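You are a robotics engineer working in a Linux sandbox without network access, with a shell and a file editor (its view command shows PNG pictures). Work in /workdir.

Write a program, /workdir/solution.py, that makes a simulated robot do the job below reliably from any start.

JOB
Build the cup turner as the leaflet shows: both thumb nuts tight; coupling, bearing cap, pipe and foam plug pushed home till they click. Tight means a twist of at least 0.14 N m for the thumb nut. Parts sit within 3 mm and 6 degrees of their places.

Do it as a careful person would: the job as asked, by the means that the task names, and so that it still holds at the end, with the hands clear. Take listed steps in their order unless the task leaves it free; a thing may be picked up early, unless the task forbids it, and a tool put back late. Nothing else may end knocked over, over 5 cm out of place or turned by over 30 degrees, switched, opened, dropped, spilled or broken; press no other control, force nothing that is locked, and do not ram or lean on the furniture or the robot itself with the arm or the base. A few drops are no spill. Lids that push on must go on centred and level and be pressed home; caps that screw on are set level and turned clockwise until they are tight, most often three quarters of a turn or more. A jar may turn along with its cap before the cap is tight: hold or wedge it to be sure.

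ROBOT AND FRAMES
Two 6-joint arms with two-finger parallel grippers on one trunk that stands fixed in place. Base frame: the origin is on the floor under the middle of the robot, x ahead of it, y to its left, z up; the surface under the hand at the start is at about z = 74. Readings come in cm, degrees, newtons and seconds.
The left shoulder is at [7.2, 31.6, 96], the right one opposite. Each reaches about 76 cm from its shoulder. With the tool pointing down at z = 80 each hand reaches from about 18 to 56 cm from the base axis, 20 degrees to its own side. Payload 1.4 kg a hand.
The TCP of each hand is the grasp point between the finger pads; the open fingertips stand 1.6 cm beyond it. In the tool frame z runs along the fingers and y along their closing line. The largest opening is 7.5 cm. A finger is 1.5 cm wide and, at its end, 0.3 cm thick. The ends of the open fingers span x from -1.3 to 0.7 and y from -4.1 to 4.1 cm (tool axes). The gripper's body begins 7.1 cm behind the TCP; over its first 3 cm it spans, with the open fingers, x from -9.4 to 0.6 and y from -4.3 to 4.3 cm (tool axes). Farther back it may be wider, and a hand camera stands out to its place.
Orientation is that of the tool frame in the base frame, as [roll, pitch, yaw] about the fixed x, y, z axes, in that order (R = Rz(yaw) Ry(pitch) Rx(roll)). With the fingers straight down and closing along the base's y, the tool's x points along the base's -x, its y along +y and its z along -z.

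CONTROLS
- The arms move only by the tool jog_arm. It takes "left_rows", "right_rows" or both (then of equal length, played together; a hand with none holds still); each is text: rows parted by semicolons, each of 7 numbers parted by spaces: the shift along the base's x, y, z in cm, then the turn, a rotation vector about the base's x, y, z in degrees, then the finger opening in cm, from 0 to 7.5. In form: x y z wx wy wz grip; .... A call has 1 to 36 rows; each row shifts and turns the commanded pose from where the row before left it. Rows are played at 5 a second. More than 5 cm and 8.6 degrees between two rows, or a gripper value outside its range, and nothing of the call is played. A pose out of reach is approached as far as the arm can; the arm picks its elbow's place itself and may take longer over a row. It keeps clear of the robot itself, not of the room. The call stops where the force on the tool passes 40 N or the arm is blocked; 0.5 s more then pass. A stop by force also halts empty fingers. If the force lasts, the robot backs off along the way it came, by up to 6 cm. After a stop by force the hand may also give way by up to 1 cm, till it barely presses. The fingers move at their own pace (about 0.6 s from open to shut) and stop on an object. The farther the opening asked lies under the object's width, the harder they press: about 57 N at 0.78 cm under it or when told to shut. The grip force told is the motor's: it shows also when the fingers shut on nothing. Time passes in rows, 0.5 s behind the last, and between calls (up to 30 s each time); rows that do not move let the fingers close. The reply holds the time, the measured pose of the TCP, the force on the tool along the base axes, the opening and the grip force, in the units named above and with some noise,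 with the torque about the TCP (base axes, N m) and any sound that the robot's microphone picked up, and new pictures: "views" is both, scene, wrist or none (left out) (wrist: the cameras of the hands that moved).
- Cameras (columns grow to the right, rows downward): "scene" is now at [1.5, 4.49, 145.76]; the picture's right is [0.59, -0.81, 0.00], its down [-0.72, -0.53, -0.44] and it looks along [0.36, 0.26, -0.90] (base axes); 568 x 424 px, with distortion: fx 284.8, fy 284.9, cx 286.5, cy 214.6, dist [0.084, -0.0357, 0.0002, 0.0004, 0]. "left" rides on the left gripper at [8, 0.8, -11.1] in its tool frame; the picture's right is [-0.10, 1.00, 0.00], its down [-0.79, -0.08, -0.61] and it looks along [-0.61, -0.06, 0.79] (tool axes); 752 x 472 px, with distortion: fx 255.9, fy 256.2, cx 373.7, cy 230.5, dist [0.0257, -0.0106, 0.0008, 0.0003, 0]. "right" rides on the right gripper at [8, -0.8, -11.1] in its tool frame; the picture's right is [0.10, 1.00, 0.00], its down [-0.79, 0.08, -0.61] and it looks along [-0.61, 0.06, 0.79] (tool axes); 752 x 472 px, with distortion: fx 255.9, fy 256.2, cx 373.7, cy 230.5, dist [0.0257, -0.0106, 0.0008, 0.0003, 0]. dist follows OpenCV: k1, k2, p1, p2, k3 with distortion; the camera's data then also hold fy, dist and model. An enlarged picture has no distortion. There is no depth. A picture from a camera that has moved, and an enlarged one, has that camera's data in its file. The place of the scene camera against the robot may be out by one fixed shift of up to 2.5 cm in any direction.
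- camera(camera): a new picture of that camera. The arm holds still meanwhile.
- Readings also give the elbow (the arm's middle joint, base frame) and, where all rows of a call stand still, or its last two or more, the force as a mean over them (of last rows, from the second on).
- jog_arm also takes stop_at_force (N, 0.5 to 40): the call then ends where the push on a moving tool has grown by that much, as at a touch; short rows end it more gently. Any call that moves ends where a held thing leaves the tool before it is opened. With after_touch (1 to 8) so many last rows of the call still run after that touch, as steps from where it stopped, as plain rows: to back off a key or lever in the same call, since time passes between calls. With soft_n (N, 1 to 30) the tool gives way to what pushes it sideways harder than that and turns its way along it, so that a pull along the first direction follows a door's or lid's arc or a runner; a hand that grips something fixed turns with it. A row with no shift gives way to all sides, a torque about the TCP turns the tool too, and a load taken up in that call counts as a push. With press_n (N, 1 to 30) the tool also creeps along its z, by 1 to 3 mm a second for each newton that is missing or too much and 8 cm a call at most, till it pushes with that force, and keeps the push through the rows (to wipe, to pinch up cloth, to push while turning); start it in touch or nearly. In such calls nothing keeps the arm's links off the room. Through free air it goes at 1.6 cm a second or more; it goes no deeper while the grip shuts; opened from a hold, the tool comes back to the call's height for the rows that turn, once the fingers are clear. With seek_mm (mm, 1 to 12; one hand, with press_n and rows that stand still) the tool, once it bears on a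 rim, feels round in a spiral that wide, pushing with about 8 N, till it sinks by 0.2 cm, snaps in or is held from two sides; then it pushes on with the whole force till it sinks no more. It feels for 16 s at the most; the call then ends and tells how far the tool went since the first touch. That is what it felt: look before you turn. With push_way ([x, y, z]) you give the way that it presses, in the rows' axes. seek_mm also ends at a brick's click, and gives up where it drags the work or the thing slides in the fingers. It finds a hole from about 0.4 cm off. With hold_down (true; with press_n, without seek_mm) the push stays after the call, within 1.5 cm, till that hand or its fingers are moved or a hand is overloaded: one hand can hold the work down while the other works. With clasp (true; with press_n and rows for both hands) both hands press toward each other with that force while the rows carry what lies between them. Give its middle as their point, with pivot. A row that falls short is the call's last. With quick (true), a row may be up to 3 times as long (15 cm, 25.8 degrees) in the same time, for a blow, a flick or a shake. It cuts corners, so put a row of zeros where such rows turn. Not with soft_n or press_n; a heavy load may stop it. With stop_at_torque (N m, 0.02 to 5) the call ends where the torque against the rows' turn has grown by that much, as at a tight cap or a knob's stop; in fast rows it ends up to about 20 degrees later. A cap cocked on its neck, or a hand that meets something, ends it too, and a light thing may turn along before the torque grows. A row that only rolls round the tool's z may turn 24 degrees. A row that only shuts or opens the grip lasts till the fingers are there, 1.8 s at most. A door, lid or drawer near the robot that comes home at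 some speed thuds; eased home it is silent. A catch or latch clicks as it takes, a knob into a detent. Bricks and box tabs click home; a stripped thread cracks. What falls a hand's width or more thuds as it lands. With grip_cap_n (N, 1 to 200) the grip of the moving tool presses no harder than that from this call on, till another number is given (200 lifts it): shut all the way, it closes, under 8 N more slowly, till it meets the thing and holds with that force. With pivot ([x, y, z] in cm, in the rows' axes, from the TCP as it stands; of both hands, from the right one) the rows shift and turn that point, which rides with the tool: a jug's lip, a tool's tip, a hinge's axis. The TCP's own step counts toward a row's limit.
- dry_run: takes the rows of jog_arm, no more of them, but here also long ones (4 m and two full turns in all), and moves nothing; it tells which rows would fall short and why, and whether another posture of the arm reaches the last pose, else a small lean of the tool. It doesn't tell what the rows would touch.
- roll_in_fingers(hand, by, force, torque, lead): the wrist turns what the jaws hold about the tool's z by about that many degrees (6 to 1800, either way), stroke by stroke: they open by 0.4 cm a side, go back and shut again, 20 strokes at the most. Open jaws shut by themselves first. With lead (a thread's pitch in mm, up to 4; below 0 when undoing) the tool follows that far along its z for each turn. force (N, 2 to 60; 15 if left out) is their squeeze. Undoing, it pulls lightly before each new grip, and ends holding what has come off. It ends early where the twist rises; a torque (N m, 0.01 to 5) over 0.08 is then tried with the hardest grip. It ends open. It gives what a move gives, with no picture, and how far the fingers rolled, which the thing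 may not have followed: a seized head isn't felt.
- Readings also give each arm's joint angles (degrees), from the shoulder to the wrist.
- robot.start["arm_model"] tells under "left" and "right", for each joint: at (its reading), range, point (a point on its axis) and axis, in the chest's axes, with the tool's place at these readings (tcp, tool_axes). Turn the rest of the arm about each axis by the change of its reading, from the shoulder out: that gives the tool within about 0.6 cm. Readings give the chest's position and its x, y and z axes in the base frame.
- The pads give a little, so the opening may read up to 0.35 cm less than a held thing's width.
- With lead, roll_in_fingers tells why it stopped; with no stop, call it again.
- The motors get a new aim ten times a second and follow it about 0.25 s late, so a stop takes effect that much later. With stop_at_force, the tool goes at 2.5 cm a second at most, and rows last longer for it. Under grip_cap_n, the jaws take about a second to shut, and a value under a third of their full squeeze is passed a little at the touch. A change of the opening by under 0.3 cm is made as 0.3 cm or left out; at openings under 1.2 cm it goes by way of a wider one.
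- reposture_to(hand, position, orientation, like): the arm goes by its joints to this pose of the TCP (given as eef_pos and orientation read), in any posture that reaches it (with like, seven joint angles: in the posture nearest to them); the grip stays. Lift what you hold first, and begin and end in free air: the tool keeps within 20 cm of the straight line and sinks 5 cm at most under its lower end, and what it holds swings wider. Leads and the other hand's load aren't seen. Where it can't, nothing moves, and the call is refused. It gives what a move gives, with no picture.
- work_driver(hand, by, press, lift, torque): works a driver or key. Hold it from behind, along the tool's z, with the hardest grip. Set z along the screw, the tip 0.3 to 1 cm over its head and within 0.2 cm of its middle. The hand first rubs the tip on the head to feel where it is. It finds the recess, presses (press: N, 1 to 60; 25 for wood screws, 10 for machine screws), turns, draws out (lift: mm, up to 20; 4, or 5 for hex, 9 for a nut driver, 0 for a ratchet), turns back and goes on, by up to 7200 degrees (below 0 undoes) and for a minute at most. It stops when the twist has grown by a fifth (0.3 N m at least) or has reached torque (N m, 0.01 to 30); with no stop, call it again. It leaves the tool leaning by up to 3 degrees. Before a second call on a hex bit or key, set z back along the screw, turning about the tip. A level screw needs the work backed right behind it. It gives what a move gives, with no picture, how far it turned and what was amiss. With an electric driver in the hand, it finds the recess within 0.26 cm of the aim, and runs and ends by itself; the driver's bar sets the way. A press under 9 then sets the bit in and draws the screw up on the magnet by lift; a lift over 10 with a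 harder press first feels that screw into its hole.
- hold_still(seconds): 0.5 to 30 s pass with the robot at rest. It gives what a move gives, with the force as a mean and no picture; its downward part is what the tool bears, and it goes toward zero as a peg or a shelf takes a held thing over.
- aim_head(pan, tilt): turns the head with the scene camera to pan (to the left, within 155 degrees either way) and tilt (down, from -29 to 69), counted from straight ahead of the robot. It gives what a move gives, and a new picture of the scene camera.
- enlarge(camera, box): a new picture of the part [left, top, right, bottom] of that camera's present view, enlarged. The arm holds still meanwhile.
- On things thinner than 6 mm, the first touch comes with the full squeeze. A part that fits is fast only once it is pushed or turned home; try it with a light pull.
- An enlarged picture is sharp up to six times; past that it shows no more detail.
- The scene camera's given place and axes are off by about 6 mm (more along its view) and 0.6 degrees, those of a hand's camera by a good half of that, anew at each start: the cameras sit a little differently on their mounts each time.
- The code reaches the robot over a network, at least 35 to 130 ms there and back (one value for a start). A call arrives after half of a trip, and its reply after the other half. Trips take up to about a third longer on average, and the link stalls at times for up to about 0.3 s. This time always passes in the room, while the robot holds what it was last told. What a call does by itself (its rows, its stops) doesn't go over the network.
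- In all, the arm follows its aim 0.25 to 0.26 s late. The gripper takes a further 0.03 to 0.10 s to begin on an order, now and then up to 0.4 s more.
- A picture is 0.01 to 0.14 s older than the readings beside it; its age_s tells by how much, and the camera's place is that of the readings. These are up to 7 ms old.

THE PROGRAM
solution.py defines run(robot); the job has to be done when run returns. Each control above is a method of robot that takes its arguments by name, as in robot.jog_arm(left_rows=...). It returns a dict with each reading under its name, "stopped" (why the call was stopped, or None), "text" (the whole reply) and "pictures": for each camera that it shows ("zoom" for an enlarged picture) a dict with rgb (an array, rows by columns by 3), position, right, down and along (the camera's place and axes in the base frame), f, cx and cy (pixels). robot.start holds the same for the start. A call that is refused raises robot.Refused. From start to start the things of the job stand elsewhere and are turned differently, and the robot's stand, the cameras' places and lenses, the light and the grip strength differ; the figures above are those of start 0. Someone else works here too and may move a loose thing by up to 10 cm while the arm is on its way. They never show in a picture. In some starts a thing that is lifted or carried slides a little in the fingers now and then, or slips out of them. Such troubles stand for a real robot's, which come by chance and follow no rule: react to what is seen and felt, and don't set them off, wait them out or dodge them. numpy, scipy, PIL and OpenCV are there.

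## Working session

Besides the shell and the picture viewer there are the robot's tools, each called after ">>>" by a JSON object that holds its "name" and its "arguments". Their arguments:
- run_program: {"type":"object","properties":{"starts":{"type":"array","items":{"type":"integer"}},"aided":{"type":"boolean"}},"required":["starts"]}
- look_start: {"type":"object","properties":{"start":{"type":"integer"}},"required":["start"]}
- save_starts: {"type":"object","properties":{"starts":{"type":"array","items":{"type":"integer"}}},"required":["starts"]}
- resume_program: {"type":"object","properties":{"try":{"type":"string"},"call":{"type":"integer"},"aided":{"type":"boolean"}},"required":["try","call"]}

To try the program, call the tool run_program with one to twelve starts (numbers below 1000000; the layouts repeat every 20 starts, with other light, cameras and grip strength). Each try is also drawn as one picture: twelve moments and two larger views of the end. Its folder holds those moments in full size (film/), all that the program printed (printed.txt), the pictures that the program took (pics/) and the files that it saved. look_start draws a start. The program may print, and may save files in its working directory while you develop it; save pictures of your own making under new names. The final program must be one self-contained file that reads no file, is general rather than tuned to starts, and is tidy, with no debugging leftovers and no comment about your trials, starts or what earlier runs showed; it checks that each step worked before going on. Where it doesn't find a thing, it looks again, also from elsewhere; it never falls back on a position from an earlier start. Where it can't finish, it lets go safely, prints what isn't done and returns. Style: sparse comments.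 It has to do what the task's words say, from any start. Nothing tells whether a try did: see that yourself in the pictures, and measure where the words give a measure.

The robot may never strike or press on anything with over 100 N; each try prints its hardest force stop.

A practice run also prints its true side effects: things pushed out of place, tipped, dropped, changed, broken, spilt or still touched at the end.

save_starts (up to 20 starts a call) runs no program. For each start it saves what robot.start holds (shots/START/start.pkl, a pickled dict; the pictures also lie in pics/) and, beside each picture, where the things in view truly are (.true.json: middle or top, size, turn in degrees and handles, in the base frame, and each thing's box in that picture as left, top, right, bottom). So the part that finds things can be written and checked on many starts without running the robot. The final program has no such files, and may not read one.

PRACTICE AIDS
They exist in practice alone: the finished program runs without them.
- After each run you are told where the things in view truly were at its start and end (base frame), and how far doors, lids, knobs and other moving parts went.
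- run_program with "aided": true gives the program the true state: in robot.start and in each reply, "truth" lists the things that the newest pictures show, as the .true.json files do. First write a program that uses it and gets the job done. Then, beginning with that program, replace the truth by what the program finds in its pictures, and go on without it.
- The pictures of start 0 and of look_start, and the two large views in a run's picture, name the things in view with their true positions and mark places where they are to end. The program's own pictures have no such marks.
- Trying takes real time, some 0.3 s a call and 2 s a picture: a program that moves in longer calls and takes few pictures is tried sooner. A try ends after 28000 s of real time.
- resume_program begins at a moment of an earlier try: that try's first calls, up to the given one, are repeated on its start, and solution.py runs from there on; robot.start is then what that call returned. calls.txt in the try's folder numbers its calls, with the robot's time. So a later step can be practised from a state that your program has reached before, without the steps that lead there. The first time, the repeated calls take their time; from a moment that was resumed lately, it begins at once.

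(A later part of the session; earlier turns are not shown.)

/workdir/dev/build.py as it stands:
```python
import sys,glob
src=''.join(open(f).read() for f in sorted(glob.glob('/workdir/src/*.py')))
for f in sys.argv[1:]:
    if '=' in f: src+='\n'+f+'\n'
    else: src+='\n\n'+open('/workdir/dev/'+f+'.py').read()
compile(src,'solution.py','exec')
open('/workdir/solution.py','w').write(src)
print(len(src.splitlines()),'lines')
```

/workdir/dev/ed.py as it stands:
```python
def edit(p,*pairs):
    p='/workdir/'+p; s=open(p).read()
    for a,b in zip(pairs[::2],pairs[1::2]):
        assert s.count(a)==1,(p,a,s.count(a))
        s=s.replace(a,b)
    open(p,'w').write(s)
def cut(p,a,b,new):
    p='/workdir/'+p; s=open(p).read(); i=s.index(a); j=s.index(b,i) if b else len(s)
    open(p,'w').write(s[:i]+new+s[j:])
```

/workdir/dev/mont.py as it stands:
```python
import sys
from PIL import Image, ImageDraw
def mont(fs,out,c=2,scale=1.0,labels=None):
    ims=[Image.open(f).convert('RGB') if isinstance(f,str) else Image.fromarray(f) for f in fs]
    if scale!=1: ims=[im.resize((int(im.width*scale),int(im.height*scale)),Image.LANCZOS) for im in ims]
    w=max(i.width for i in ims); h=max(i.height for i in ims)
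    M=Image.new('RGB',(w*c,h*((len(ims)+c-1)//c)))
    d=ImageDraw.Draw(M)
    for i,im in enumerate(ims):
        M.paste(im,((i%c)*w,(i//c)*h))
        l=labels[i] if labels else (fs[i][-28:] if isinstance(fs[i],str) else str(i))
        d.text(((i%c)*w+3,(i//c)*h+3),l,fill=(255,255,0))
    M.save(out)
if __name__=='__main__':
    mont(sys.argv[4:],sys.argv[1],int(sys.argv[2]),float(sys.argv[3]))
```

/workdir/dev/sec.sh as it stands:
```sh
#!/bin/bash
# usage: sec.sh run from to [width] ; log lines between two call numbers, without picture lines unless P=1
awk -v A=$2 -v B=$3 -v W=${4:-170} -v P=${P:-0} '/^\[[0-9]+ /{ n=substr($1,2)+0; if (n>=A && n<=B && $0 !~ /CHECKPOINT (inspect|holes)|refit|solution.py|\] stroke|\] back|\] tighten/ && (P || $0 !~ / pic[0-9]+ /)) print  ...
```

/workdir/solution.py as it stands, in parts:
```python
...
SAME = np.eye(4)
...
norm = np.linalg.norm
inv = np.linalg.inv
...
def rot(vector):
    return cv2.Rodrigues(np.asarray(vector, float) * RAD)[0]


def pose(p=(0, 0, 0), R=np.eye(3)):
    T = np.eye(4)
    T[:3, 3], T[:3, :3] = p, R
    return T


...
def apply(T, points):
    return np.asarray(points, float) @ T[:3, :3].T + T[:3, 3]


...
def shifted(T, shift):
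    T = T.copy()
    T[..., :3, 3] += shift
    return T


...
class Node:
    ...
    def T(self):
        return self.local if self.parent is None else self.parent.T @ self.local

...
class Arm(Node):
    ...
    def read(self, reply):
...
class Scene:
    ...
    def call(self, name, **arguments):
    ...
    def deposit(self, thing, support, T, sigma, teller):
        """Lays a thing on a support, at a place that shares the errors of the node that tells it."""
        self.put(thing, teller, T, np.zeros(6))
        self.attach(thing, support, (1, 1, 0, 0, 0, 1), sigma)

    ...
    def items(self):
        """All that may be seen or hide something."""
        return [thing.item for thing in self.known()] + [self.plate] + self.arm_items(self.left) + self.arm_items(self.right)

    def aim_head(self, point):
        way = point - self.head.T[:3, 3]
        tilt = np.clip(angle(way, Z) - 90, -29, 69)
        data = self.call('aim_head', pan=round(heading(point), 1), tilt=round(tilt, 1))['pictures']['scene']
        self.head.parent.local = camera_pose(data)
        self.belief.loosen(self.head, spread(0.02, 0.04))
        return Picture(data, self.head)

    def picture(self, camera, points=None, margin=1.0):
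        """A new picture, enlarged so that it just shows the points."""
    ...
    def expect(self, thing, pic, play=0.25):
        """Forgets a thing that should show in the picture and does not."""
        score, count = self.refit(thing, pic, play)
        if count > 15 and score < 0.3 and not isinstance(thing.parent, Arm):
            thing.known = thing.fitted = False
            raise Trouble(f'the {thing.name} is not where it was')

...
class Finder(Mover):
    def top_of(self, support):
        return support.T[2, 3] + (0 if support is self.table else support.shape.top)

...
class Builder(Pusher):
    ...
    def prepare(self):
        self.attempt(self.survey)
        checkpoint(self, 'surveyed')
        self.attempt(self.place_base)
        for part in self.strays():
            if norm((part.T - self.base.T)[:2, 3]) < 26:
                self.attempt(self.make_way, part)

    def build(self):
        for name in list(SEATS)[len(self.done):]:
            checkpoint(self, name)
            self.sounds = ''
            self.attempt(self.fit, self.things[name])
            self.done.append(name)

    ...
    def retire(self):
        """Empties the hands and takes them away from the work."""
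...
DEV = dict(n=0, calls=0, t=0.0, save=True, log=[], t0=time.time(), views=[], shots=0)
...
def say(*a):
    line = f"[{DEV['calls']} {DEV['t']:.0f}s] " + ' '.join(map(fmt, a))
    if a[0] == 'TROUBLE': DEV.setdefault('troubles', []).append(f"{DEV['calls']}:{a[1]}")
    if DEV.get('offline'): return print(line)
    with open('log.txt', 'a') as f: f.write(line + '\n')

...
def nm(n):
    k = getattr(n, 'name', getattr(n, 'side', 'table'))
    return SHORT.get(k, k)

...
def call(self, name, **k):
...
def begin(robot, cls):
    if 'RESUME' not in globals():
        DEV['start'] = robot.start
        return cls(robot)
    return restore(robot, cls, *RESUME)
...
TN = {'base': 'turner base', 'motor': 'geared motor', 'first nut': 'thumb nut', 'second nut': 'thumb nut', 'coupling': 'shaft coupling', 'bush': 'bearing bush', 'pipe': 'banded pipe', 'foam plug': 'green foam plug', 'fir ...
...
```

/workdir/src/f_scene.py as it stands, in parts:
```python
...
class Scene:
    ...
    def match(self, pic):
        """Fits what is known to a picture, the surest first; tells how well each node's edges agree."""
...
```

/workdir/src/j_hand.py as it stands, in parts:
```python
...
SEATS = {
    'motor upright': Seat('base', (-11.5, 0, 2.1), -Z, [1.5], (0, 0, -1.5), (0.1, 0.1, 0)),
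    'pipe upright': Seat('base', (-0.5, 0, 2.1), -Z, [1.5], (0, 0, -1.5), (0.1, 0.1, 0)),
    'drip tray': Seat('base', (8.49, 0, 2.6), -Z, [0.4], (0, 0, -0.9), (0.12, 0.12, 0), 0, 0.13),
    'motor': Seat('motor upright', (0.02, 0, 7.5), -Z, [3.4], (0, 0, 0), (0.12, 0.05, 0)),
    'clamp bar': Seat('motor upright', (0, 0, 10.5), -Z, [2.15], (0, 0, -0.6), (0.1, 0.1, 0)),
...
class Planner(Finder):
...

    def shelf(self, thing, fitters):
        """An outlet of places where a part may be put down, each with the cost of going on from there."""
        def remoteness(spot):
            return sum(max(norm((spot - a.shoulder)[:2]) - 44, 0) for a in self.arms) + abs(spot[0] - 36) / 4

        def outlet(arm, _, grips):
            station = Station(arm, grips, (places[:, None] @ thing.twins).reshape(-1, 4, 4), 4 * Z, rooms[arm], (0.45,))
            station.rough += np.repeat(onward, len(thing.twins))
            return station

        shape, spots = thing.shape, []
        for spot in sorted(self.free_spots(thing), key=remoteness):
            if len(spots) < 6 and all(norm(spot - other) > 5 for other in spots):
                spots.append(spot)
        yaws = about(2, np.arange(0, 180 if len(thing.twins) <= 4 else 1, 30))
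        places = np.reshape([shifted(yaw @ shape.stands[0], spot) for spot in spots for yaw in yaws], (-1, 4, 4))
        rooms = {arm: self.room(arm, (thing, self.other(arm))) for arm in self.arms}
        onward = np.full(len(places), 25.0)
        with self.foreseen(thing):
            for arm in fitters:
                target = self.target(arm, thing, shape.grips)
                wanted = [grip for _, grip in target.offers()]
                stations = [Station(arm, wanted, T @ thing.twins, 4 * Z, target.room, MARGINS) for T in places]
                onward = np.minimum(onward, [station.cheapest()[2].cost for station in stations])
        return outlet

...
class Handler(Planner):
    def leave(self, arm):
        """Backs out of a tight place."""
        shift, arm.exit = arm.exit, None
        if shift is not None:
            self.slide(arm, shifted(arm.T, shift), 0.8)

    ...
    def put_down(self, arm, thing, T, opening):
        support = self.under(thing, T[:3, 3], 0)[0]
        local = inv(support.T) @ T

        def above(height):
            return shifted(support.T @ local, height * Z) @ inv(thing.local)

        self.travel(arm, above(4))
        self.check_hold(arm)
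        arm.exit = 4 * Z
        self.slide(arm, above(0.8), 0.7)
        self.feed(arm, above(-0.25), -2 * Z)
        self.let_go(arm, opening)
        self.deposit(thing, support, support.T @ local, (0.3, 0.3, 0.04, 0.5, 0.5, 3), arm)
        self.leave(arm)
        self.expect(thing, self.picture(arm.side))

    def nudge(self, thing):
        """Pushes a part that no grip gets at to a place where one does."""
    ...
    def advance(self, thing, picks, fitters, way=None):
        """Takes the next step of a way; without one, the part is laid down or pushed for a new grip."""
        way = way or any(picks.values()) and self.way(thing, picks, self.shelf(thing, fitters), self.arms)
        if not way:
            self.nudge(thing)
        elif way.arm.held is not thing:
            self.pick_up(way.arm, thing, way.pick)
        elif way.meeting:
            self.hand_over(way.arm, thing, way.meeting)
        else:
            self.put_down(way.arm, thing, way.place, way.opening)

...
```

```bash
cd /workdir; export OMP_NUM_THREADS=1 OPENBLAS_NUM_THREADS=1
python - <<'E'
exec(open('/workdir/dev/ed.py').read())
edit('src/j_hand.py',
'''    def shelf(self, thing, fitters):
''','''    def shelf(self, thing, fitters, anyhow=False):
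''',
'''        places = np.reshape([shifted(yaw @ shape.stands[0], spot) for spot in spots for yaw in yaws], (-1, 4, 4))
''','''        lies = [shifted(T, height * Z) for T in shape.stands for height in (0.4, 1.1)] if anyhow else shape.stands[:1]
        places = np.reshape([shifted(yaw @ T, spot) for T in lies for spot in spots for yaw in yaws], (-1, 4, 4))
''',
'''        self.deposit(thing, support, support.T @ local, (0.3, 0.3, 0.04, 0.5, 0.5, 3), arm)
        self.leave(arm)
        self.expect(thing, self.picture(arm.side))
''','''        fall = apply(support.T @ local, thing.shape.mesh.corners)[:, 2].min() - self.top_of(support)
        self.deposit(thing, support, shifted(support.T @ local, -fall * Z), (0.3, 0.3, 0.04, 0.5, 0.5, 3), arm)
        thing.doubtful = fall > 0.3
        self.leave(arm)
        self.expect(thing, self.picture(arm.side))
''',
'''        if not way:
            self.nudge(thing)
''','''        if not way and isinstance(thing.parent, Arm):
            way = self.way(thing, picks, self.shelf(thing, [], True), self.arms)
        if not way:
            self.nudge(thing)
''')
open('/workdir/dev/build.py','w').write('''import sys,glob,re
src=''.join(open(f).read() for f in sorted(glob.glob('/workdir/src/*.py')))
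if len(sys.argv)==1:
    src=re.sub(r'(?m)^ *(say|spy|checkpoint)\\(.*\\n','',src)
for f in sys.argv[1:]:
    if '=' in f: src+='\\n'+f+'\\n'
    else: src+='\\n\\n'+open('/workdir/dev/'+f+'.py').read()
compile(src,'solution.py','exec')
open('/workdir/solution.py','w').write(src)
print(len(src.splitlines()),'lines')
''')
open('/workdir/dev/t8.py','w').write('''def judge(s):
    if 'truth' not in s.robot.start: return
    s.aim_head(s.base.T[:3, 3]); tr = s.call('hold_still', seconds=0.5)['truth']
    b = [t for t in tr if t['name'] == 'turner base'][0]; B = pose((*b['centre'][:2], 74), rot(b['yaw'] * Z)); W = {'base': SAME}; out = []
    for name, seat in SEATS.items():
        W[name] = W[seat.host] @ pose(seat.at); th = s.things[name]; want = apply(W[name], th.shape.mesh.middle)
        ts = [t for t in tr if t['name'].endswith(TN.get(name, name))]
        if not ts: out.append(nm(th) + ':unseen'); continue
        d = min((apply(inv(B), t['centre']) - want for t in ts), key=norm)
        if norm(d) > 0.2: out.append(f'{nm(th)}{d.round(2)}')
    print('JUDGE', ' '.join(out) or 'all within 0.2'); say('JUDGE', out)

def main(robot):
    s = begin(robot, Builder)
    try:
        if not s.done and 'RESUME' not in globals(): s.prepare()
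        elif not s.done and globals().get('PREP'):
            s.survey = lambda: None; s.prepare()
        s.build()
    except Trouble as t:
        say('GAVE UP', t); print('GAVE UP', t)
    finally:
        print(f"t={DEV['t']:.0f}", 'done:', len(s.done), 'troubles:', DEV.get('troubles'))
    s.retire()
    if len(s.done) == 12: judge(s)
''')
E
python dev/build.py; grep -n "say(\|spy(\|checkpoint(\|nm(" solution.py; python -m pyflakes solution.py 2>&1 | head; awk 'length>120' solution.py | wc -l; python dev/build.py hooks t8 MAXT=6 MAXS=3600
```

```text
2699 lines
python3.13: No module named pyflakes
14
2923 lines
```

>>> {"name": "run_program", "arguments": {"starts": [21,23,24,27,30,32], "aided": true}}

```text
start 21: the program ran to its end; ended at 1347 s after 572 calls; force stops 0; side effects: none; picture: runs/054_start21/film.png
truly, at the start (base frame, cm): turner base middle [35.1, 9.2, 75.0], turned 97.0 degrees; motor upright middle [36.1, 50.1, 81.0], turned -95.0 degrees; pipe upright middle [35.5, 43.1, 80.0], turned -95.0 degrees; drip tray middle [24.1, -20.1, 76.7], turned 77.0 degrees; geared motor middle [34.8, 35.0, 79.0], turned 88.0 degrees; clamp bar middle [24.3, 54.6, 76.4], turned -114.0 degrees; bearing bush middle [35.0, -30.4, 77.6], turned -128.0 degrees; thumb nut middle [19.4, 37.3, 76.4], turned -43.0 degrees; thumb nut middle [34.9, 27.5, 74.6], turned 82.0 degrees; shaft coupling middle [34.3, -23.5, 77.1], turned 96.0 degrees; bearing cap middle [20.7, 45.5, 76.4], turned 82.0 degrees; banded pipe middle [42.2, -21.2, 76.8], turned -128.0 degrees; green foam plug middle [33.6, -15.3, 78.6], turned -85.0 degrees; motor parts board middle [29.4, 42.7, 75.4], turned -95.0 degrees; pipe parts board middle [32.7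, -22.1, 75.0], turned -85.0 degrees; purple t-shirt middle [35.1, -59.0, 76.8], its own corners (two of the hem, then the upper outer ends) [[33.3, -65.3, 74.2], [42.0, -62.4, 74.2], [44.7, -59.4, 74.1], [26.9, -63.4, 74.1]], the middle of its top edge [37.2, -49.0, 74.2], 20% lying open
truly, at the end (base frame, cm): turner base middle [38.3, 8.9, 75.0], turned -91.0 degrees; motor upright middle [38.4, 20.4, 81.3], turned -91.0 degrees; pipe upright middle [38.3, 9.4, 80.3], turned -91.0 degrees; drip tray middle [38.2, 0.4, 76.6], turned 89.0 degrees; geared motor middle [38.4, 19.6, 83.6], turned 139.0 degrees; clamp bar middle [38.4, 20.5, 86.6], turned -91.0 degrees; bearing bush middle [38.3, 9.5, 83.6], turned -1.0 degrees; thumb nut middle [34.7, 20.5, 87.8], turned -40.0 degrees; thumb nut middle [42.1, 20.3, 87.8], turned 46.0 degrees; shaft coupling middle [38.4, 17.0, 83.6], turned 150.0 degrees; bearing cap middle [38.3, 9.4, 85.8], turned 89.0 degrees; banded pipe middle [42.2, -21.2, 76.8], turned -164.0 degrees; green foam plug middle [33.6, -15.3, 78.7], turned 6.0 degrees; motor parts board middle [29.4, 42.7, 75.4], turned -95.0 degrees; purple t-shirt middle [35.1, -59.0, 76.8], its own corners (two of the hem, then the upper outer ends) [[33.3, -65.3, 74.2], [42.0, -62.4, 74.2], [44.7, -59.4, 74.1], [26.9, -63.4, 74.1]], the middle of its top edge [37.2, -49.0, 74.2], 20% lying open
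GAVE UP no grip is found for the bearing cap
t=1338 done: 9 troubles: ['548:the bearing cap does not click', '560:the fingers missed the bearing cap', '566:no grip is found for the bearing cap', '567:no hand can push on the bearing cap', '568:no hand can push on the bearing cap', '569:no grip is found for the bearing cap']
done 1756s real, cpu 195

start 23: the program ran to its end; ended at 2010 s after 823 calls; force stops 0; side effects: none; picture: runs/054_start23/film.png
truly, at the start (base frame, cm): turner base middle [26.4, 19.2, 75.0], turned -88.0 degrees; motor upright middle [34.3, 60.4, 81.0], turned -92.0 degrees; pipe upright middle [34.1, 53.4, 80.0], turned -92.0 degrees; drip tray middle [25.4, -14.5, 76.7], turned 35.0 degrees; geared motor middle [33.8, 45.3, 79.0], turned 92.0 degrees; clamp bar middle [18.5, 62.3, 76.4], turned -124.0 degrees; bearing bush middle [34.8, -20.1, 77.6], turned 141.0 degrees; thumb nut middle [25.7, 50.4, 76.4], turned -107.0 degrees; thumb nut middle [30.0, 37.3, 74.6], turned 172.0 degrees; shaft coupling middle [34.5, -13.1, 77.1], turned 92.0 degrees; bearing cap middle [17.3, 51.3, 76.4], turned -174.0 degrees; banded pipe middle [42.5, -11.3, 76.8], turned 141.0 degrees; green foam plug middle [34.2, -4.9, 78.6], turned -88.0 degrees; pipe parts board middle [33.0, -11.6, 75.0], turned -88.0 degrees; motor parts board middle [28.1, 52.6, 75.4], turned -92.0 degrees; purple t-shirt middle [35.1, -49.0, 76.8], its own corners (two of the hem, then the upper outer ends) [[33.3, -55.3, 74.2], [42.0, -52.4, 74.2], [44.7, -49.4, 74.1], [26.9, -53.4, 74.1]], the middle of its top edge [37.2, -39.0, 74.2], 20% lying open
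truly, at the end (base frame, cm): turner base middle [38.9, 18.3, 75.0], turned -90.0 degrees; motor upright middle [38.9, 29.8, 81.3], turned -90.0 degrees; pipe upright middle [38.9, 18.8, 80.3], turned -90.0 degrees; drip tray middle [39.0, 9.8, 76.6], turned -90.0 degrees; geared motor middle [38.9, 29.0, 83.6], turned 145.0 degrees; clamp bar middle [38.9, 29.9, 86.6], turned 89.0 degrees; bearing bush middle [38.9, 18.8, 83.6], turned 0.0 degrees; thumb nut middle [35.2, 29.8, 87.8], turned 62.0 degrees; thumb nut middle [42.6, 29.8, 87.8], turned -137.0 degrees; shaft coupling middle [38.9, 26.4, 83.6], turned 12.0 degrees; bearing cap middle [55.9, -12.7, 74.7], turned 177.0 degrees; banded pipe middle [42.4, -11.3, 76.8], turned 164.0 degrees; green foam plug middle [34.2, -4.9, 78.6], turned -89.0 degrees; motor parts board middle [28.1, 52.6, 75.4], turned -92.0 degrees; purple t-shirt middle [35.1, -49.0, 76.8], its own corners (two of the hem, then the upper outer ends) [[33.3, -55.3, 74.2], [42.0, -52.4, 74.2], [44.7, -49.4, 74.1], [26.9, -53.4, 74.1]], the middle of its top edge [37.2, -39.0, 74.2], 20% lying open
GAVE UP the bearing cap does not go in
t=1974 done: 9 troubles: ['504:the bearing cap does not go in', '564:the bearing cap does not go in', '626:the bearing cap does not go in', '688:the bearing cap does not go in', '748:the bearing cap does not go in', '810:the bearing cap does not go in']
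done 2858s real, cpu 269

start 24: the program ran to its end; ended at 1481 s after 621 calls; force stops 0; side effects: none; picture: runs/054_start24/film.png
truly, at the start (base frame, cm): turner base middle [33.9, 25.3, 75.0], turned -173.0 degrees; motor upright middle [36.6, 69.9, 81.0], turned -90.0 degrees; pipe upright middle [36.6, 62.9, 80.0], turned -90.0 degrees; drip tray middle [21.5, -2.7, 76.7], turned -83.0 degrees; geared motor middle [36.7, 54.8, 79.0], turned 96.0 degrees; clamp bar middle [24.6, 65.0, 76.4], turned 119.0 degrees; bearing bush middle [32.5, -9.9, 77.6], turned -175.0 degrees; thumb nut middle [23.4, 45.8, 74.6], turned -157.0 degrees; shaft coupling middle [31.6, -2.9, 77.1], turned 98.0 degrees; bearing cap middle [29.0, 53.8, 76.4], turned -19.0 degrees; banded pipe middle [39.4, -0.4, 76.8], turned -175.0 degrees; green foam plug middle [30.6, 5.2, 78.6], turned -83.0 degrees; pipe parts board middle [30.0, -1.6, 75.0], turned -83.0 degrees; purple t-shirt middle [35.1, -39.0, 76.8], its own corners (two of the hem, then the upper outer ends) [[33.3, -45.3, 74.2], [42.0, -42.4, 74.2], [44.7, -39.4, 74.1], [26.9, -43.4, 74.1]], the middle of its top edge [37.2, -29.0, 74.2], 20% lying open; cup turner leaflet middle [65.6, 33.1, 87.3], turned -98.0 degrees
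truly, at the end (base frame, cm): turner base middle [34.4, 29.0, 75.0], turned -90.0 degrees; motor upright middle [34.3, 40.6, 81.4], turned -90.0 degrees; pipe upright middle [34.4, 29.4, 80.4], turned -90.0 degrees; drip tray middle [34.5, 20.4, 76.6], turned -89.0 degrees; geared motor middle [34.3, 39.9, 83.6], turned -90.0 degrees; clamp bar middle [34.3, 40.8, 86.6], turned 90.0 degrees; bearing bush middle [34.4, 29.4, 83.6], turned 179.0 degrees; thumb nut middle [38.0, 40.8, 87.8], turned -12.0 degrees; thumb nut middle [30.6, 40.8, 87.8], turned 65.0 degrees; shaft coupling middle [34.3, 37.4, 83.6], turned 11.0 degrees; bearing cap middle [34.4, 29.4, 85.8], turned -89.0 degrees; banded pipe middle [34.4, 27.3, 83.5], turned 2.0 degrees; green foam plug middle [34.5, 18.5, 83.4], turned 5.0 degrees; motor parts board middle [30.6, 61.9, 75.4], turned -90.0 degrees; purple t-shirt middle [35.1, -39.0, 76.8], its own corners (two of the hem, then the upper outer ends) [[33.3, -45.3, 74.2], [42.0, -42.4, 74.2], [44.7, -39.4, 74.1], [26.9, -43.4, 74.1]], the middle of its top edge [37.2, -29.0, 74.2], 20% lying open
t=1464 done: 12 troubles: None
JUDGE motor[-0.22 -0.1  -0.  ] bar[-0.3 -0.1 -0. ] n1[-0.3  -0.1  -0.05] n2[-0.3  -0.1  -0.05] coup[-0.27 -0.1  -0.  ] foam[-0.17  0.1  -0.2 ]
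done 1967s real, cpu 264

start 27: the program ran to its end; ended at 2015 s after 830 calls; force stops 0; side effects: ct keeper is still touched; picture: runs/054_start27/film.png
truly, at the start (base frame, cm): turner base middle [34.7, 21.7, 75.0], turned 125.0 degrees; motor upright middle [42.5, 59.0, 81.0], turned -90.0 degrees; pipe upright middle [42.5, 52.0, 80.0], turned -90.0 degrees; drip tray middle [30.8, -8.7, 76.7], turned -99.0 degrees; geared motor middle [42.5, 43.9, 79.0], turned 95.0 degrees; clamp bar middle [26.9, 60.1, 76.4], turned -96.0 degrees; bearing bush middle [39.4, -18.7, 77.6], turned 169.0 degrees; thumb nut middle [33.4, 50.0, 76.4], turned 55.0 degrees; thumb nut middle [40.8, 37.0, 74.6], turned 178.0 degrees; shaft coupling middle [40.5, -11.8, 77.1], turned 81.0 degrees; bearing cap middle [31.8, 55.0, 76.4], turned 16.0 degrees; banded pipe middle [48.6, -11.6, 76.8], turned 169.0 degrees; green foam plug middle [41.8, -3.7, 78.6], turned -99.0 degrees; pipe parts board middle [39.2, -10.1, 75.0], turned -99.0 degrees; motor parts board middle [36.5, 51.0, 75.4], turned -90.0 degrees; purple t-shirt middle [40.1, -49.0, 76.8], its own corners (two of the hem, then the upper outer ends) [[38.3, -55.3, 74.2], [47.0, -52.4, 74.2], [49.7, -49.4, 74.1], [31.9, -53.4, 74.1]], the middle of its top edge [42.2, -39.0, 74.2], 20% lying open
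truly, at the end (base frame, cm): turner base middle [31.7, 20.9, 75.0], turned -91.0 degrees; motor upright middle [31.8, 32.4, 81.3], turned -91.0 degrees; pipe upright middle [31.7, 21.4, 80.3], turned -91.0 degrees; drip tray middle [31.6, 12.4, 76.6], turned -91.0 degrees; geared motor middle [31.8, 31.7, 83.6], turned 37.0 degrees; clamp bar middle [31.8, 32.5, 86.6], turned -91.0 degrees; bearing bush middle [31.7, 21.3, 83.6], turned 179.0 degrees; thumb nut middle [28.1, 32.5, 87.8], turned -120.0 degrees; thumb nut middle [35.5, 32.4, 87.8], turned 27.0 degrees; shaft coupling middle [31.8, 29.1, 83.6], turned -1.0 degrees; bearing cap middle [31.8, 21.5, 86.8], turned -91.0 degrees; banded pipe middle [48.6, -11.6, 76.9], turned -9.0 degrees; green foam plug middle [41.8, -3.7, 78.7], turned -9.0 degrees; pipe parts board middle [39.2, -10.1, 75.0], turned -99.0 degrees; motor parts board middle [36.5, 51.0, 75.4], turned -90.0 degrees; cup turner leaflet middle [67.4, 18.5, 87.3], turned -90.0 degrees
t=2015 done: 9 troubles: ['344:a pose is out of reach', '519:the bearing cap does not go in', '581:the bearing cap does not go in', '644:the bearing cap does not go in', '706:the bearing cap does not go in', '766:the bearing cap does not go in', '830:the bearing cap does not go in']
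ll
    if len(DEV.get('troubles', [])) > globals().get('MAXT', 3) or DEV['t'] > globals().get('MAXS', 2500): raise RuntimeError('dev stop')
                                                                                                          ^^^^^^^^^^^^^^^^^^^^^^^^^^^^^^
RuntimeError: dev stop

done 2895s real, cpu 298

start 30: the program ran to its end; ended at 2096 s after 763 calls; force stops 0; side effects: none; picture: runs/054_start30/film.png
truly, at the start (base frame, cm): turner base middle [45.0, 11.2, 75.0], turned 113.0 degrees; motor upright middle [50.8, 50.3, 81.0], turned -88.0 degrees; pipe upright middle [51.0, 43.3, 80.0], turned -88.0 degrees; drip tray middle [38.5, -19.1, 76.7], turned -106.0 degrees; geared motor middle [51.2, 35.1, 79.0], turned 97.0 degrees; clamp bar middle [37.8, 50.4, 76.4], turned -88.0 degrees; bearing bush middle [45.8, -28.8, 77.6], turned -179.0 degrees; thumb nut middle [29.8, 47.8, 74.6], turned 2.0 degrees; thumb nut middle [56.7, 26.6, 74.6], turned -10.0 degrees; shaft coupling middle [46.4, -21.8, 77.1], turned 85.0 degrees; bearing cap middle [36.9, 40.5, 76.4], turned -76.0 degrees; banded pipe middle [54.5, -21.0, 76.8], turned -179.0 degrees; green foam plug middle [47.1, -13.6, 78.6], turned -95.0 degrees; motor parts board middle [45.0, 42.1, 75.4], turned -88.0 degrees; pipe parts board middle [45.1, -20.2, 75.0], turned -95.0 degrees
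truly, at the end (base frame, cm): turner base middle [37.9, 11.5, 75.0], turned -89.0 degrees; motor upright middle [37.8, 23.0, 81.3], turned -90.0 degrees; pipe upright middle [37.9, 12.0, 80.3], turned -89.0 degrees; drip tray middle [38.0, 3.0, 76.6], turned -89.0 degrees; geared motor middle [37.8, 22.1, 83.6], turned 107.0 degrees; clamp bar middle [37.8, 23.0, 86.6], turned -90.0 degrees; bearing bush middle [37.9, 11.9, 83.6], turned 1.0 degrees; thumb nut middle [41.5, 23.0, 87.8], turned -47.0 degrees; thumb nut middle [34.1, 22.9, 87.8], turned 21.0 degrees; shaft coupling middle [37.8, 19.5, 83.6], turned 2.0 degrees; bearing cap middle [37.9, 11.9, 85.8], turned 91.0 degrees; banded pipe middle [54.5, -21.0, 76.9], turned 175.0 degrees; green foam plug middle [47.1, -13.6, 78.7], turned 174.0 degrees
GAVE UP the bearing cap is not found
t=2088 done: 9 troubles: ['552:the bearing cap does not click', '564:the fingers missed the bearing cap', '579:the bearing cap is not where it was', '643:the bearing cap is not found', '708:the bearing cap is not found', '761:the bearing cap is not found']
done 2373s real, cpu 330

start 32: the program ran to its end; ended at 2189 s after 843 calls; force stops 0; side effects: ct keeper is still touched; picture: runs/054_start32/film.png
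truly, at the start (base frame, cm): turner base middle [39.3, 20.3, 75.0], turned -86.0 degrees; motor upright middle [43.3, 59.0, 81.0], turned -91.0 degrees; pipe upright middle [43.3, 52.0, 80.0], turned -91.0 degrees; drip tray middle [27.9, -8.2, 76.7], turned 92.0 degrees; geared motor middle [43.2, 43.9, 79.0], turned 95.0 degrees; clamp bar middle [34.8, 58.2, 76.4], turned 178.0 degrees; bearing bush middle [40.5, -19.7, 77.6], turned -97.0 degrees; thumb nut middle [35.6, 49.0, 76.4], turned -164.0 degrees; thumb nut middle [26.4, 35.7, 74.6], turned -133.0 degrees; shaft coupling middle [40.9, -12.7, 77.1], turned 87.0 degrees; bearing cap middle [21.3, 52.6, 74.6], turned 0.0 degrees; banded pipe middle [49.0, -11.6, 76.8], turned -97.0 degrees; green foam plug middle [41.4, -4.5, 78.6], turned -93.0 degrees; pipe parts board middle [39.5, -11.1, 75.0], turned -93.0 degrees; motor parts board middle [37.2, 51.1, 75.4], turned -91.0 degrees; purple t-shirt middle [40.1, -49.0, 76.8], its own corners (two of the hem, then the upper outer ends) [[38.3, -55.3, 74.2], [47.0, -52.4, 74.2], [49.7, -49.4, 74.1], [31.9, -53.4, 74.1]], the middle of its top edge [42.2, -39.0, 74.2], 20% lying open
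truly, at the end (base frame, cm): turner base middle [41.8, 22.4, 75.0], turned -80.0 degrees; motor upright middle [39.7, 33.7, 81.3], turned -80.0 degrees; pipe upright middle [41.7, 22.9, 80.3], turned -80.0 degrees; drip tray middle [43.4, 14.0, 76.6], turned 101.0 degrees; geared motor middle [39.8, 33.0, 83.6], turned 41.0 degrees; clamp bar middle [39.6, 33.8, 86.6], turned 100.0 degrees; bearing bush middle [41.7, 22.9, 83.6], turned -170.0 degrees; thumb nut middle [36.1, 33.1, 87.8], turned 1.0 degrees; thumb nut middle [43.3, 34.4, 87.8], turned 132.0 degrees; shaft coupling middle [40.3, 30.5, 83.6], turned 11.0 degrees; bearing cap middle [41.9, 23.3, 86.9], turned 101.0 degrees; banded pipe middle [49.0, -11.6, 76.9], turned -3.0 degrees; green foam plug middle [41.4, -4.5, 78.7], turned 4.0 degrees; motor parts board middle [37.2, 51.1, 75.4], turned -91.0 degrees; cup turner leaflet middle [69.9, 24.5, 87.3], turned -89.0 degrees; pipe parts board middle [39.5, -11.1, 75.0], turned -93.0 degrees
t=2189 done: 9 troubles: ['69:the left hand meets something', '137:the pipe upright does not go in', '585:the bearing cap does not go in', '650:the bearing cap does not go in', '715:the bearing cap does not go in', '780:the bearing cap does not go in', '843:the bearing cap does not go in']
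ll
    if len(DEV.get('troubles', [])) > globals().get('MAXT', 3) or DEV['t'] > globals().get('MAXS', 2500): raise RuntimeError('dev stop')
                                                                                                          ^^^^^^^^^^^^^^^^^^^^^^^^^^^^^^
RuntimeError: dev stop

done 3100s real, cpu 358
```

```bash
cd /workdir; for r in 21 30; do echo == $r; n=$(grep "CHECKPOINT bearing" runs/054_start$r/log.txt | head -1 | sed 's/\[\([0-9]*\) .*/\1/'); dev/sec.sh 054_start$r $n 580 170 | grep -v "press [0-9]"; done
```

```text
== 21
[458 1054s] again False (leaflet foam)
[458 1054s] bush sits [ 0.01 0.06 0.01 -0.01 -0.01 -0.08]
[458 1054s] CHECKPOINT bearing cap
[463 1072s] inspect bearing cap [-0.37 0.64 -0.67] ((51.82 1.12 B1 90 1) (36.11 0.87 B1 6 6) (17.39 0.66 B1 18 18) (13.77 0.67 B1 86 12))
[463 1072s] ways bearing cap target (38 0) ((15.92 left True))
[470 1092s] gripped bearing cap 1.40 1.33 [ 0.04 0.05 -0.05 -0.08 -0.06 0.08]
[471 1093s] lifted [0.1 0.8 0.3] [ 0.02 -0.03 1.18 0.07 -0.33 0.17]
[472 1095s] ways bearing cap target (1 0) ((12.65 left True))
[474 1104s] hold [ 0.02 0. 0.03 0.05 -0.69 -0.05] 0.00
[484 1127s] gripped bearing cap 1.20 1.06 [ 0.08 -0.02 -0.04 -0.24 -0.12 -0.02]
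[487 1138s] ways bearing cap target (0 1) ((3.34 right False))
[489 1145s] hold [-0.08 -0.01 -0.03 0.09 -0.02 0.3 ] 0.00
[498 1168s] try 0 [0. 0. 0.] 1.26
[499 1172s] fed 1.01 [-0.2 0.1 4.7] [-0.28 0.26 1.01]
[500 1174s] try 1 [-0.04 0.04 -0. ] 1.25
[501 1177s] fed 1.01 [-0.6 0.2 4.4] [-0.56 0.32 1.01]
[502 1179s] try 2 [ 0.01 -0.08 0. ] 1.16
[503 1182s] fed 1.01 [-0.4 -0.3 6.3] [-0.58 0.24 1. ]
[504 1184s] try 3 [0.06 0.08 0. ] 1.07
[505 1188s] fed 1.01 [-0.3 -1.4 4. ] [-0.31 0.35 1.01]
[506 1190s] try 4 [-0.11 -0.02 -0. ] 1.40
[507 1193s] fed 1.01 [-1.7 -1.6 4.2] [-0.57 0.29 1. ]
[508 1195s] try 5 [ 0.11 -0.07 0. ] 1.14
[509 1199s] fed 1.06 [1.7 2.8 7.2] [-0.37 0.24 1.06]
[511 1200s] hold [-0. -0. -0.01 0.04 -0.1 0.11] 0.00
[516 1210s] try 6 [-0.04 0.14 -0. ] 1.26
[517 1213s] fed 1.04 [-0.3 0.4 4.8] [-0.38 0.45 1.04]
[518 1215s] try 7 [-0.07 -0.14 -0. ] 1.30
[519 1219s] fed 0.17 [ 0.1 -0.7 2. ] [-0.11 -0.07 0.17]
[523 1223s] bearing cap sits [-0.04 -0.02 -0.08 0.52 -0.52 0.06]
[523 1223s] touch left 4.29 [ 0.06 0.02 -1. ] [-0.01 1. 0.01]
[544 1265s] pressed 24 0.28 None False
[548 1270s] cap stands -0.01
[548 1270s] TROUBLE the bearing cap does not click
[549 1273s] ways bearing cap target (36 22) ((16.99 right True) (17.32 left True))
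[555 1308s] again False (coup bush)
[560 1321s] gripped bearing cap 1.20 1.71 [ 0.06 0.1 -0. -0.06 0.01 -0.08]
[560 1321s] TROUBLE the fingers missed the bearing cap
[566 1327s] inspect bearing cap [ 0.74 0.27 -0.62] ((19.38 1.03 table 63 26) (7.36 0.75 table 0 0))
[566 1327s] ways bearing cap target (0 0) ()
[566 1327s] TROUBLE no grip is found for the bearing cap
[567 1332s] TROUBLE no hand can push on the bearing cap
[568 1334s] TROUBLE no hand can push on the bearing cap
[569 1335s] ways bearing cap target (0 0) ()
[569 1335s] TROUBLE no grip is found for the bearing cap
[570 1338s] GAVE UP no grip is found for the bearing cap
== 30
[440 1053s] bush sits [0. 0.05 0.01 0.59 0.02 0.79]
[440 1053s] CHECKPOINT bearing cap
[445 1072s] inspect bearing cap [ 0.34 -0.59 -0.73] ((58.30 1.15 B1 90 0) (45.62 0.95 B1 10 10) (34.87 0.92 B1 13 13))
[448 1081s] inspect bearing cap [-0.12 0.67 -0.73] ((131.65 1.14 B1 90 0) (94.16 0.96 B1 11 11) (-19.09 0.24 B1 20 20))
[448 1081s] ways bearing cap target (52 0) ((15.92 left True))
[456 1098s] gripped bearing cap 1.40 1.32 [-0.01 0.03 -0. -0.02 -0.1 0.21]
[457 1099s] lifted [ 1.1 -0.1 -0.9] [-0.05 0.01 1.01 0.08 0.13 -0. ]
[458 1101s] ways bearing cap target (1 0) ((13.15 left True))
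[460 1109s] hold [ 0.04 0.01 0.07 -0.06 0.09 -0.1 ] -0.01
[467 1124s] gripped bearing cap 1.20 1.06 [-0.04 -0.06 -0.08 -0.2 -0. -0.18]
[470 1134s] ways bearing cap target (0 1) ((3.42 right False))
[472 1142s] hold [-0.04 -0.02 0.01 -0.1 -0.1 0.22] 0.00
[482 1168s] try 0 [0. 0. 0.] 1.27
[483 1172s] fed 0.99 [ 0.2 -0.8 3.6] [-0.4 0.29 0.99]
[484 1174s] try 1 [-0.04 0.04 -0. ] 1.68
[485 1178s] fed 0.98 [ 0. -1.6 4.2] [-0.48 0.31 0.98]
[486 1180s] try 2 [ 0.01 -0.08 0. ] 1.33
[487 1183s] fed 1.02 [ 0.1 -1.1 3.6] [-0.35 0.21 1.02]
[488 1185s] try 3 [0.06 0.08 0. ] 1.49
[489 1189s] fed 1.00 [-1.5 -2.8 3.8] [-0.35 0.3 1. ]
[490 1191s] try 4 [-0.11 -0.02 -0. ] 1.87
[491 1195s] fed 1.01 [-1.3 -2.6 3.1] [-0.52 0.22 1.01]
[492 1197s] try 5 [ 0.11 -0.07 0. ] 1.17
[493 1200s] fed 1.01 [-0.5 -1. 4.9] [-0.3 0.23 1.01]
[495 1201s] hold [-0. -0. 0. -0.05 -0.1 0.02] 0.00
[501 1215s] try 6 [-0.04 0.14 -0. ] 1.25
[502 1218s] fed 0.98 [0.8 0.6 3.8] [-0.39 0.35 0.98]
[503 1220s] try 7 [-0.07 -0.14 -0. ] 1.37
[504 1224s] fed 1.00 [0.3 1.7 4.3] [-0.47 0.11 1. ]
[505 1226s] try 8 [0.15 0.06 0. ] 1.29
[506 1229s] fed 0.95 [-0.8 -3.3 4.2] [-0.24 0.32 0.95]
[507 1231s] try 9 [-0.16 0.07 -0. ] 1.39
[508 1235s] fed 0.96 [-2. -4.3 5.3] [-0.47 0.35 0.96]
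[509 1237s] try 10 [ 0.08 -0.17 0. ] 1.17
[510 1240s] fed 1.04 [0.6 2.4 6.1] [-0.45 0.12 1.04]
[511 1242s] try 11 [0.06 0.18 0. ] 1.33
[512 1246s] fed 1.00 [-1.1 -2.7 3.6] [-0.38 0.45 1. ]
[514 1247s] hold [-0.02 -0. 0. -0.02 -0.06 0.04] 0.00
[520 1260s] try 12 [-0.17 -0.1 -0. ] 1.22
[521 1264s] fed 0.94 [-1.7 -3.5 1.4] [-0.42 0.06 0.94]
[522 1266s] try 13 [ 0.2 -0.04 0. ] 1.34
[523 1269s] fed 0.06 [ 0.5 -2.5 1.1] [ 0.13 -0.06 0.06]
[527 1274s] bearing cap sits [-0.01 -0.02 -0.08 0.99 0.09 0.17]
[527 1274s] touch left 4.13 [-0.02 0.02 -1. ] [-0.03 1. 0.02]
[548 1318s] pressed 24 0.31 None False
[551 1322s] again False (motor)
[552 1322s] cap stands -0.02
[552 1322s] TROUBLE the bearing cap does not click
[553 1328s] ways bearing cap target (35 20) ((16.08 right True) (17.74 left True))
[564 1369s] gripped bearing cap 1.20 1.71 [ 0.03 -0.03 0.04 -0.2 -0.06 0.12]
[564 1369s] TROUBLE the fingers missed the bearing cap
[570 1375s] inspect bearing cap [ 0.74 0.27 -0.62] ((7.32 0.89 table 90 0) (6.34 0.84 table 0 0) (5.65 0.82 table 25 25) (3.12 0.77 table 71 24))
[574 1395s] again False (motor bush)
[575 1395s] inspect bearing cap [ 0.37 -0.64 -0.67] ((20.09 0.89 table 89 0) (16.18 0.69 table 27 27) (15.95 0.83 table 0 0))
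[575 1395s] ways bearing cap target (12 11) ((18.16 right True) (18.93 left True))
[579 1418s] TROUBLE the bearing cap is not where it was
```

```bash
cd /workdir; for r in 23 27 32; do echo == $r; n=$(grep "CHECKPOINT bearing" runs/054_start$r/log.txt | head -1 | sed 's/\[\([0-9]*\) .*/\1/'); dev/sec.sh 054_start$r $n $((n+75)) 170 | grep -v "press [0-9]\| try " | head -28; done
```

```text
== 23
[415 952s] bush sits [ 0. -0.08 -0.02 0.36 -0.04 0.2 ]
[415 952s] CHECKPOINT bearing cap
[418 959s] inspect bearing cap [-0.1 0.59 -0.8 ] ((61.14 1.08 B1 10 10) (50.88 0.99 B1 87 2))
[421 967s] inspect bearing cap [ 0.57 -0.21 -0.8 ] ((100.47 1.25 B1 89 0) (78.53 0.87 B1 5 5))
[421 967s] ways bearing cap target (30 0) ((21.12 left True))
[429 996s] gripped bearing cap 1.40 1.32 [ 0.02 -0.01 -0.04 -0.13 0.09 -0.22]
[430 998s] lifted [-0.3 -0.3 -0.9] [-0.07 -0.17 1.15 -0.12 0.17 -0.02]
[431 999s] ways bearing cap target (1 0) ((17.84 left True))
[433 1010s] hold [ 0.05 -0.01 0.03 0.01 -0.03 0.15] 0.00
[444 1037s] gripped bearing cap 1.20 1.09 [-0. 0.04 -0.07 0.15 0.09 -0. ]
[447 1047s] ways bearing cap target (0 1) ((6.88 right False))
[449 1055s] hold [ 0.08 -0.02 -0.02 -0.75 -0.02 -0.35] -0.02
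[458 1082s] fed 1.57 [-1.6 -4.6 1.4] [ 0.08 -0.05 0.17]
[460 1087s] fed 2.48 [1. 2.3 3.6] [-0.41 0.24 1.08]
[462 1092s] fed 1.67 [0.9 4.1 3.7] [ 0.1 -0.05 0.27]
[464 1098s] fed 1.65 [1.2 1.4 3.9] [ 0.02 -0. 0.25]
[466 1103s] fed 1.64 [-0.6 -1.5 2.1] [0.01 0.01 0.24]
[468 1108s] fed 1.72 [2. 4.8 2.9] [ 0.13 -0.08 0.32]
[470 1109s] hold [-0.01 -0. -0. -0.01 0.15 -0.17] -0.03
[476 1122s] fed 2.51 [-1. 3.6 5.1] [-0.31 0.35 1.11]
[478 1128s] fed 2.46 [0.1 1.5 6.6] [-0.41 0.11 1.06]
[480 1134s] fed 1.61 [-0.9 -2.2 2.1] [0.22 0.08 0.21]
[482 1140s] fed 2.43 [-0.9 -4.7 2.8] [-0.51 0.17 1.03]
[484 1145s] fed 2.45 [-0.8 -3.7 3.6] [-0.26 -0. 1.05]
[486 1150s] fed 2.50 [1.4 3.1 6.4] [-0.26 0.41 1.1 ]
[488 1151s] hold [-0. -0. 0.01 0.03 -0.2 -0.15] -0.03
[489 1151s] again False (bush)
== 27
[415 951s] bush sits [ 0. -0.03 -0.03 -0.07 0.02 0.26]
[415 951s] CHECKPOINT bearing cap
[418 957s] inspect bearing cap [-0.12 0.67 -0.73] ((65.29 1.12 B1 92 2) (51.16 0.98 B1 8 8) (32.30 0.92 B1 45 45))
[421 966s] inspect bearing cap [ 0.52 -0.44 -0.73] ((128.16 1.23 B1 89 0) (87.74 1.01 B1 9 9) (-15.83 -0.01 B1 44 44))
[421 966s] ways bearing cap target (50 0) ()
[421 966s] ways bearing cap outlet (50 0) ((18.54 left True))
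[430 1008s] gripped bearing cap 1.40 1.29 [-0.04 0.04 0.05 0.13 0.03 0.02]
[431 1009s] lifted [ 0.5 -0.6 -0.9] [-0.03 -0.08 0.89 -0.23 0.15 -0.01]
[432 1011s] ways bearing cap target (1 0) ()
[432 1011s] ways bearing cap outlet (1 0) ((14.23 left True))
[434 1034s] hold [0.06 0.01 0.02 0.18 1.85 0.15] 0.00
[445 1061s] gripped bearing cap 1.20 1.06 [ 0.11 -0.04 0.01 -0.15 -0.09 0.04]
[448 1070s] ways bearing cap target (0 1) ((16.58 right True))
[450 1083s] hold [-0. 0.03 0.05 -0.33 -0.93 -0.11] 0.00
[459 1103s] gripped bearing cap 1.20 1.06 [-0.07 0.04 0.04 -0.14 0.19 -0. ]
[462 1114s] ways bearing cap target (1 0) ((2.06 left False))
[464 1118s] hold [-0.06 -0.01 0.04 0.65 -1.17 -0.04] 0.00
[474 1147s] fed 1.32 [-1.3 0.2 2.9] [ 0.09 -0.02 -0.08]
[476 1152s] fed 1.31 [0.2 0.3 3.3] [-0.03 0.02 -0.09]
[478 1158s] fed 1.29 [ 0.5 -0.7 2.9] [-0.05 -0.04 -0.11]
[480 1163s] fed 2.24 [0.3 0. 9.3] [0.07 0.24 0.84]
[482 1169s] fed 1.34 [-0.7 0.2 2.6] [-0.03 -0.02 -0.06]
[484 1174s] fed 2.24 [-0.2 -0.4 8.1] [0.05 0.26 0.84]
[486 1176s] hold [-0.02 0. 0.04 0.07 0.19 0.05] 0.00
== 32
[496 1252s] bush sits [ 0.19 -0.02 -0.21 0.83 0.04 0.36]
[496 1252s] CHECKPOINT bearing cap
[499 1262s] inspect bearing cap [ 0.68 0. -0.73] ((70.46 1.00 table 91 1) (50.46 0.86 table 13 13) (24.05 0.74 table 13 13))
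[502 1270s] inspect bearing cap [-0.64 0.23 -0.73] ((117.79 1.04 table 90 0) (13.29 0.30 table 13 13) (-2.98 0.31 table 17 17))
[502 1270s] ways bearing cap target (20 0) ((20.05 left True))
[512 1292s] gripped bearing cap 1.40 1.32 [ 0. 0.09 0.17 0.12 -0.12 0.1 ]
[513 1294s] lifted [-0.1 1.8 -0.5] [-0.12 -0.3 0.65 -0.51 0.37 -0.38]
[514 1295s] ways bearing cap target (1 0) ((16.15 left True))
[516 1306s] hold [ 0.02 0.01 -0.05 0.15 -0.18 -0.67] 0.00
[526 1330s] gripped bearing cap 1.20 1.08 [-0. 0.01 -0.05 -0.13 -0.19 0.11]
[529 1342s] ways bearing cap target (0 1) ((6.97 right False))
[531 1349s] hold [-0.09 0.02 0.02 -0.22 0.19 -0.12] -0.03
[542 1384s] fed 1.55 [0.7 3.1 3.7] [0.07 0.04 0.15]
[544 1390s] fed 2.42 [2.1 2.8 3.5] [-0.16 0.31 1.02]
[546 1395s] fed 2.43 [2.5 4.5 4.5] [-0.22 0.07 1.03]
[548 1400s] fed 1.54 [ 0.2 -0.1 3.6] [0.19 0.04 0.14]
[550 1406s] fed 2.37 [-0.7 -0.8 2.9] [-0.18 0.14 0.97]
[552 1412s] fed 2.34 [-0.4 0.2 4.1] [-0.16 0.09 0.94]
[554 1413s] hold [ 0.01 0. 0.01 0.08 -0.27 -0.02] -0.03
[556 1413s] again False (bush tray)
[559 1428s] fed 2.34 [0.4 2. 5.6] [-0.15 0.44 0.94]
[561 1434s] fed 1.54 [ 0.4 -0.7 2. ] [ 0.16 -0.02 0.14]
[563 1439s] fed 1.52 [0.6 2.2 2.8] [0.18 0.01 0.12]
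[565 1445s] fed 2.32 [-0.3 0.5 4.4] [-0.24 0.3 0.92]
[567 1451s] fed 2.32 [-0.9 -3.7 2.6] [-0.03 0.07 0.92]
[569 1456s] fed 2.35 [0.2 1.2 3.9] [-0.08 0.36 0.95]
[571 1458s] hold [-0.03 -0. -0.02 -0. -0.29 0. ] -0.03
```

```bash
cd /workdir; cat > dev/tries.py <<'E'
import re,sys,glob
for d in sys.argv[1:]:
    out=[];cur=None;n=0;t0=0
    for l in open(d+'/log.txt'):
        m=re.match(r'\[(\d+) (\d+)s\] (.*)',l)
        if not m: continue
        if m[3].startswith('CHECKPOINT') and 'inspect' not in m[3]:
            if cur: out.append(f"{cur[:1]+cur.split()[-1][:3]}:{n}/{int(m[2])-t0}s")
            cur=m[3][11:];n=0;t0=int(m[2])
        n+=m[3].startswith('try ')
    print(d[-7:],' '.join(out),f'{cur}:{n}')
E
python dev/tries.py runs/054_*; P=1 dev/sec.sh 054_start21 548 566 260 | cut -c1-260; python dev/mont.py /tmp/m.png 3 0.6 $(grep -o "^\[\(55[0-9]\|56[0-6]\) .* pic[0-9]*" runs/054_start21/log.txt | sed 's/.*pic//' | awk '{printf "runs/054_start21/v%03d.jpg ",$1}')
```

```text
start21 ssur:0/85s mupr:1/52s pupr:2/52s dtra:6/82s mmot:1/44s cbar:1/51s fnut:1/183s snut:1/193s ccou:1/142s bbus:11/135s bearing cap:8
start23 ssur:0/52s mupr:2/62s pupr:3/53s dtra:1/51s mmot:1/52s cbar:3/64s fnut:1/183s snut:1/200s ccou:1/131s bbus:1/66s bearing cap:108
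start24 ssur:0/38s mupr:3/68s pupr:1/62s dtra:6/81s mmot:1/53s cbar:1/58s fnut:1/203s snut:1/185s ccou:1/137s bbus:1/66s bcap:1/226s ppip:2/111s fplu:1/112s built:0
start27 ssur:0/52s mupr:1/52s pupr:1/54s dtra:3/63s mmot:1/53s cbar:1/51s fnut:1/176s snut:1/170s ccou:2/186s bbus:1/61s bearing cap:108
start30 ssur:0/108s mupr:2/56s pupr:1/58s dtra:2/65s mmot:1/70s cbar:1/56s fnut:2/209s snut:1/191s ccou:1/143s bbus:2/75s bearing cap:14
start32 ssur:0/0s mupr:1/61s pupr:21/292s dtra:1/55s mmot:1/52s cbar:2/64s fnut:1/183s snut:1/202s ccou:1/230s bbus:3/81s bearing cap:90
[548 1270s] pic102 left x6.0 0.5s B2:0.88/73(0.06) PU:0.60/172(0.02) pipe:0.68/89(0.06) foam:0.63/257(0.05) bush:0.62/317(0.02) tray:0.51/58(0.03) cap:0.82/354(0.02)
[548 1270s] cap stands -0.01
[548 1270s] TROUBLE the bearing cap does not click
[549 1273s] ways bearing cap target (36 22) ((16.99 right True) (17.32 left True))
[553 1305s] pic103 right x1.0 1.0s base:0.60/88(0.08) leaflet:0.88/123(0.06) B1:0.84/218(0.13) B2:0.92/217(0.10) PU:0.77/84(0.07) MU:0.72/98(0.10) motor:0.64/44(0.07) pipe:0.69/73(0.07) foam:0.55/16(0.09) coup:0.71/63(0.06) bush:0.89/27(0.05) tray:0.61/204(0
[555 1308s] again False (coup bush)
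[555 1308s] pic104 right x3.7 3.0s R:0.75/183 leaflet:0.94/196(0.14) PU:0.82/75(0.34) coup:0.61/162(0.30) bush:0.82/132(0.28) cap:0.74/149(0.29)
[560 1321s] gripped bearing cap 1.20 1.71 [ 0.06 0.1 -0. -0.06 0.01 -0.08]
[560 1321s] TROUBLE the fingers missed the bearing cap
[565 1327s] pic105 right x1.0 0.6s base:0.73/147(0.04) leaflet:0.87/92(0.16) B1:0.92/155(0.23) B2:0.93/155(0.08) PU:0.53/91(0.05) MU:0.74/58(0.03) motor:0.73/30(0.06) pipe:0.78/45(0.10) coup:0.70/43(0.07) bush:0.43/50(0.04) tray:0.74/146(0.04) bar:0.74/41(0.
[566 1327s] inspect bearing cap [ 0.74 0.27 -0.62] ((19.38 1.03 table 63 26) (7.36 0.75 table 0 0))
[566 1327s] ways bearing cap target (0 0) ()
[566 1327s] TROUBLE no grip is found for the bearing cap
```

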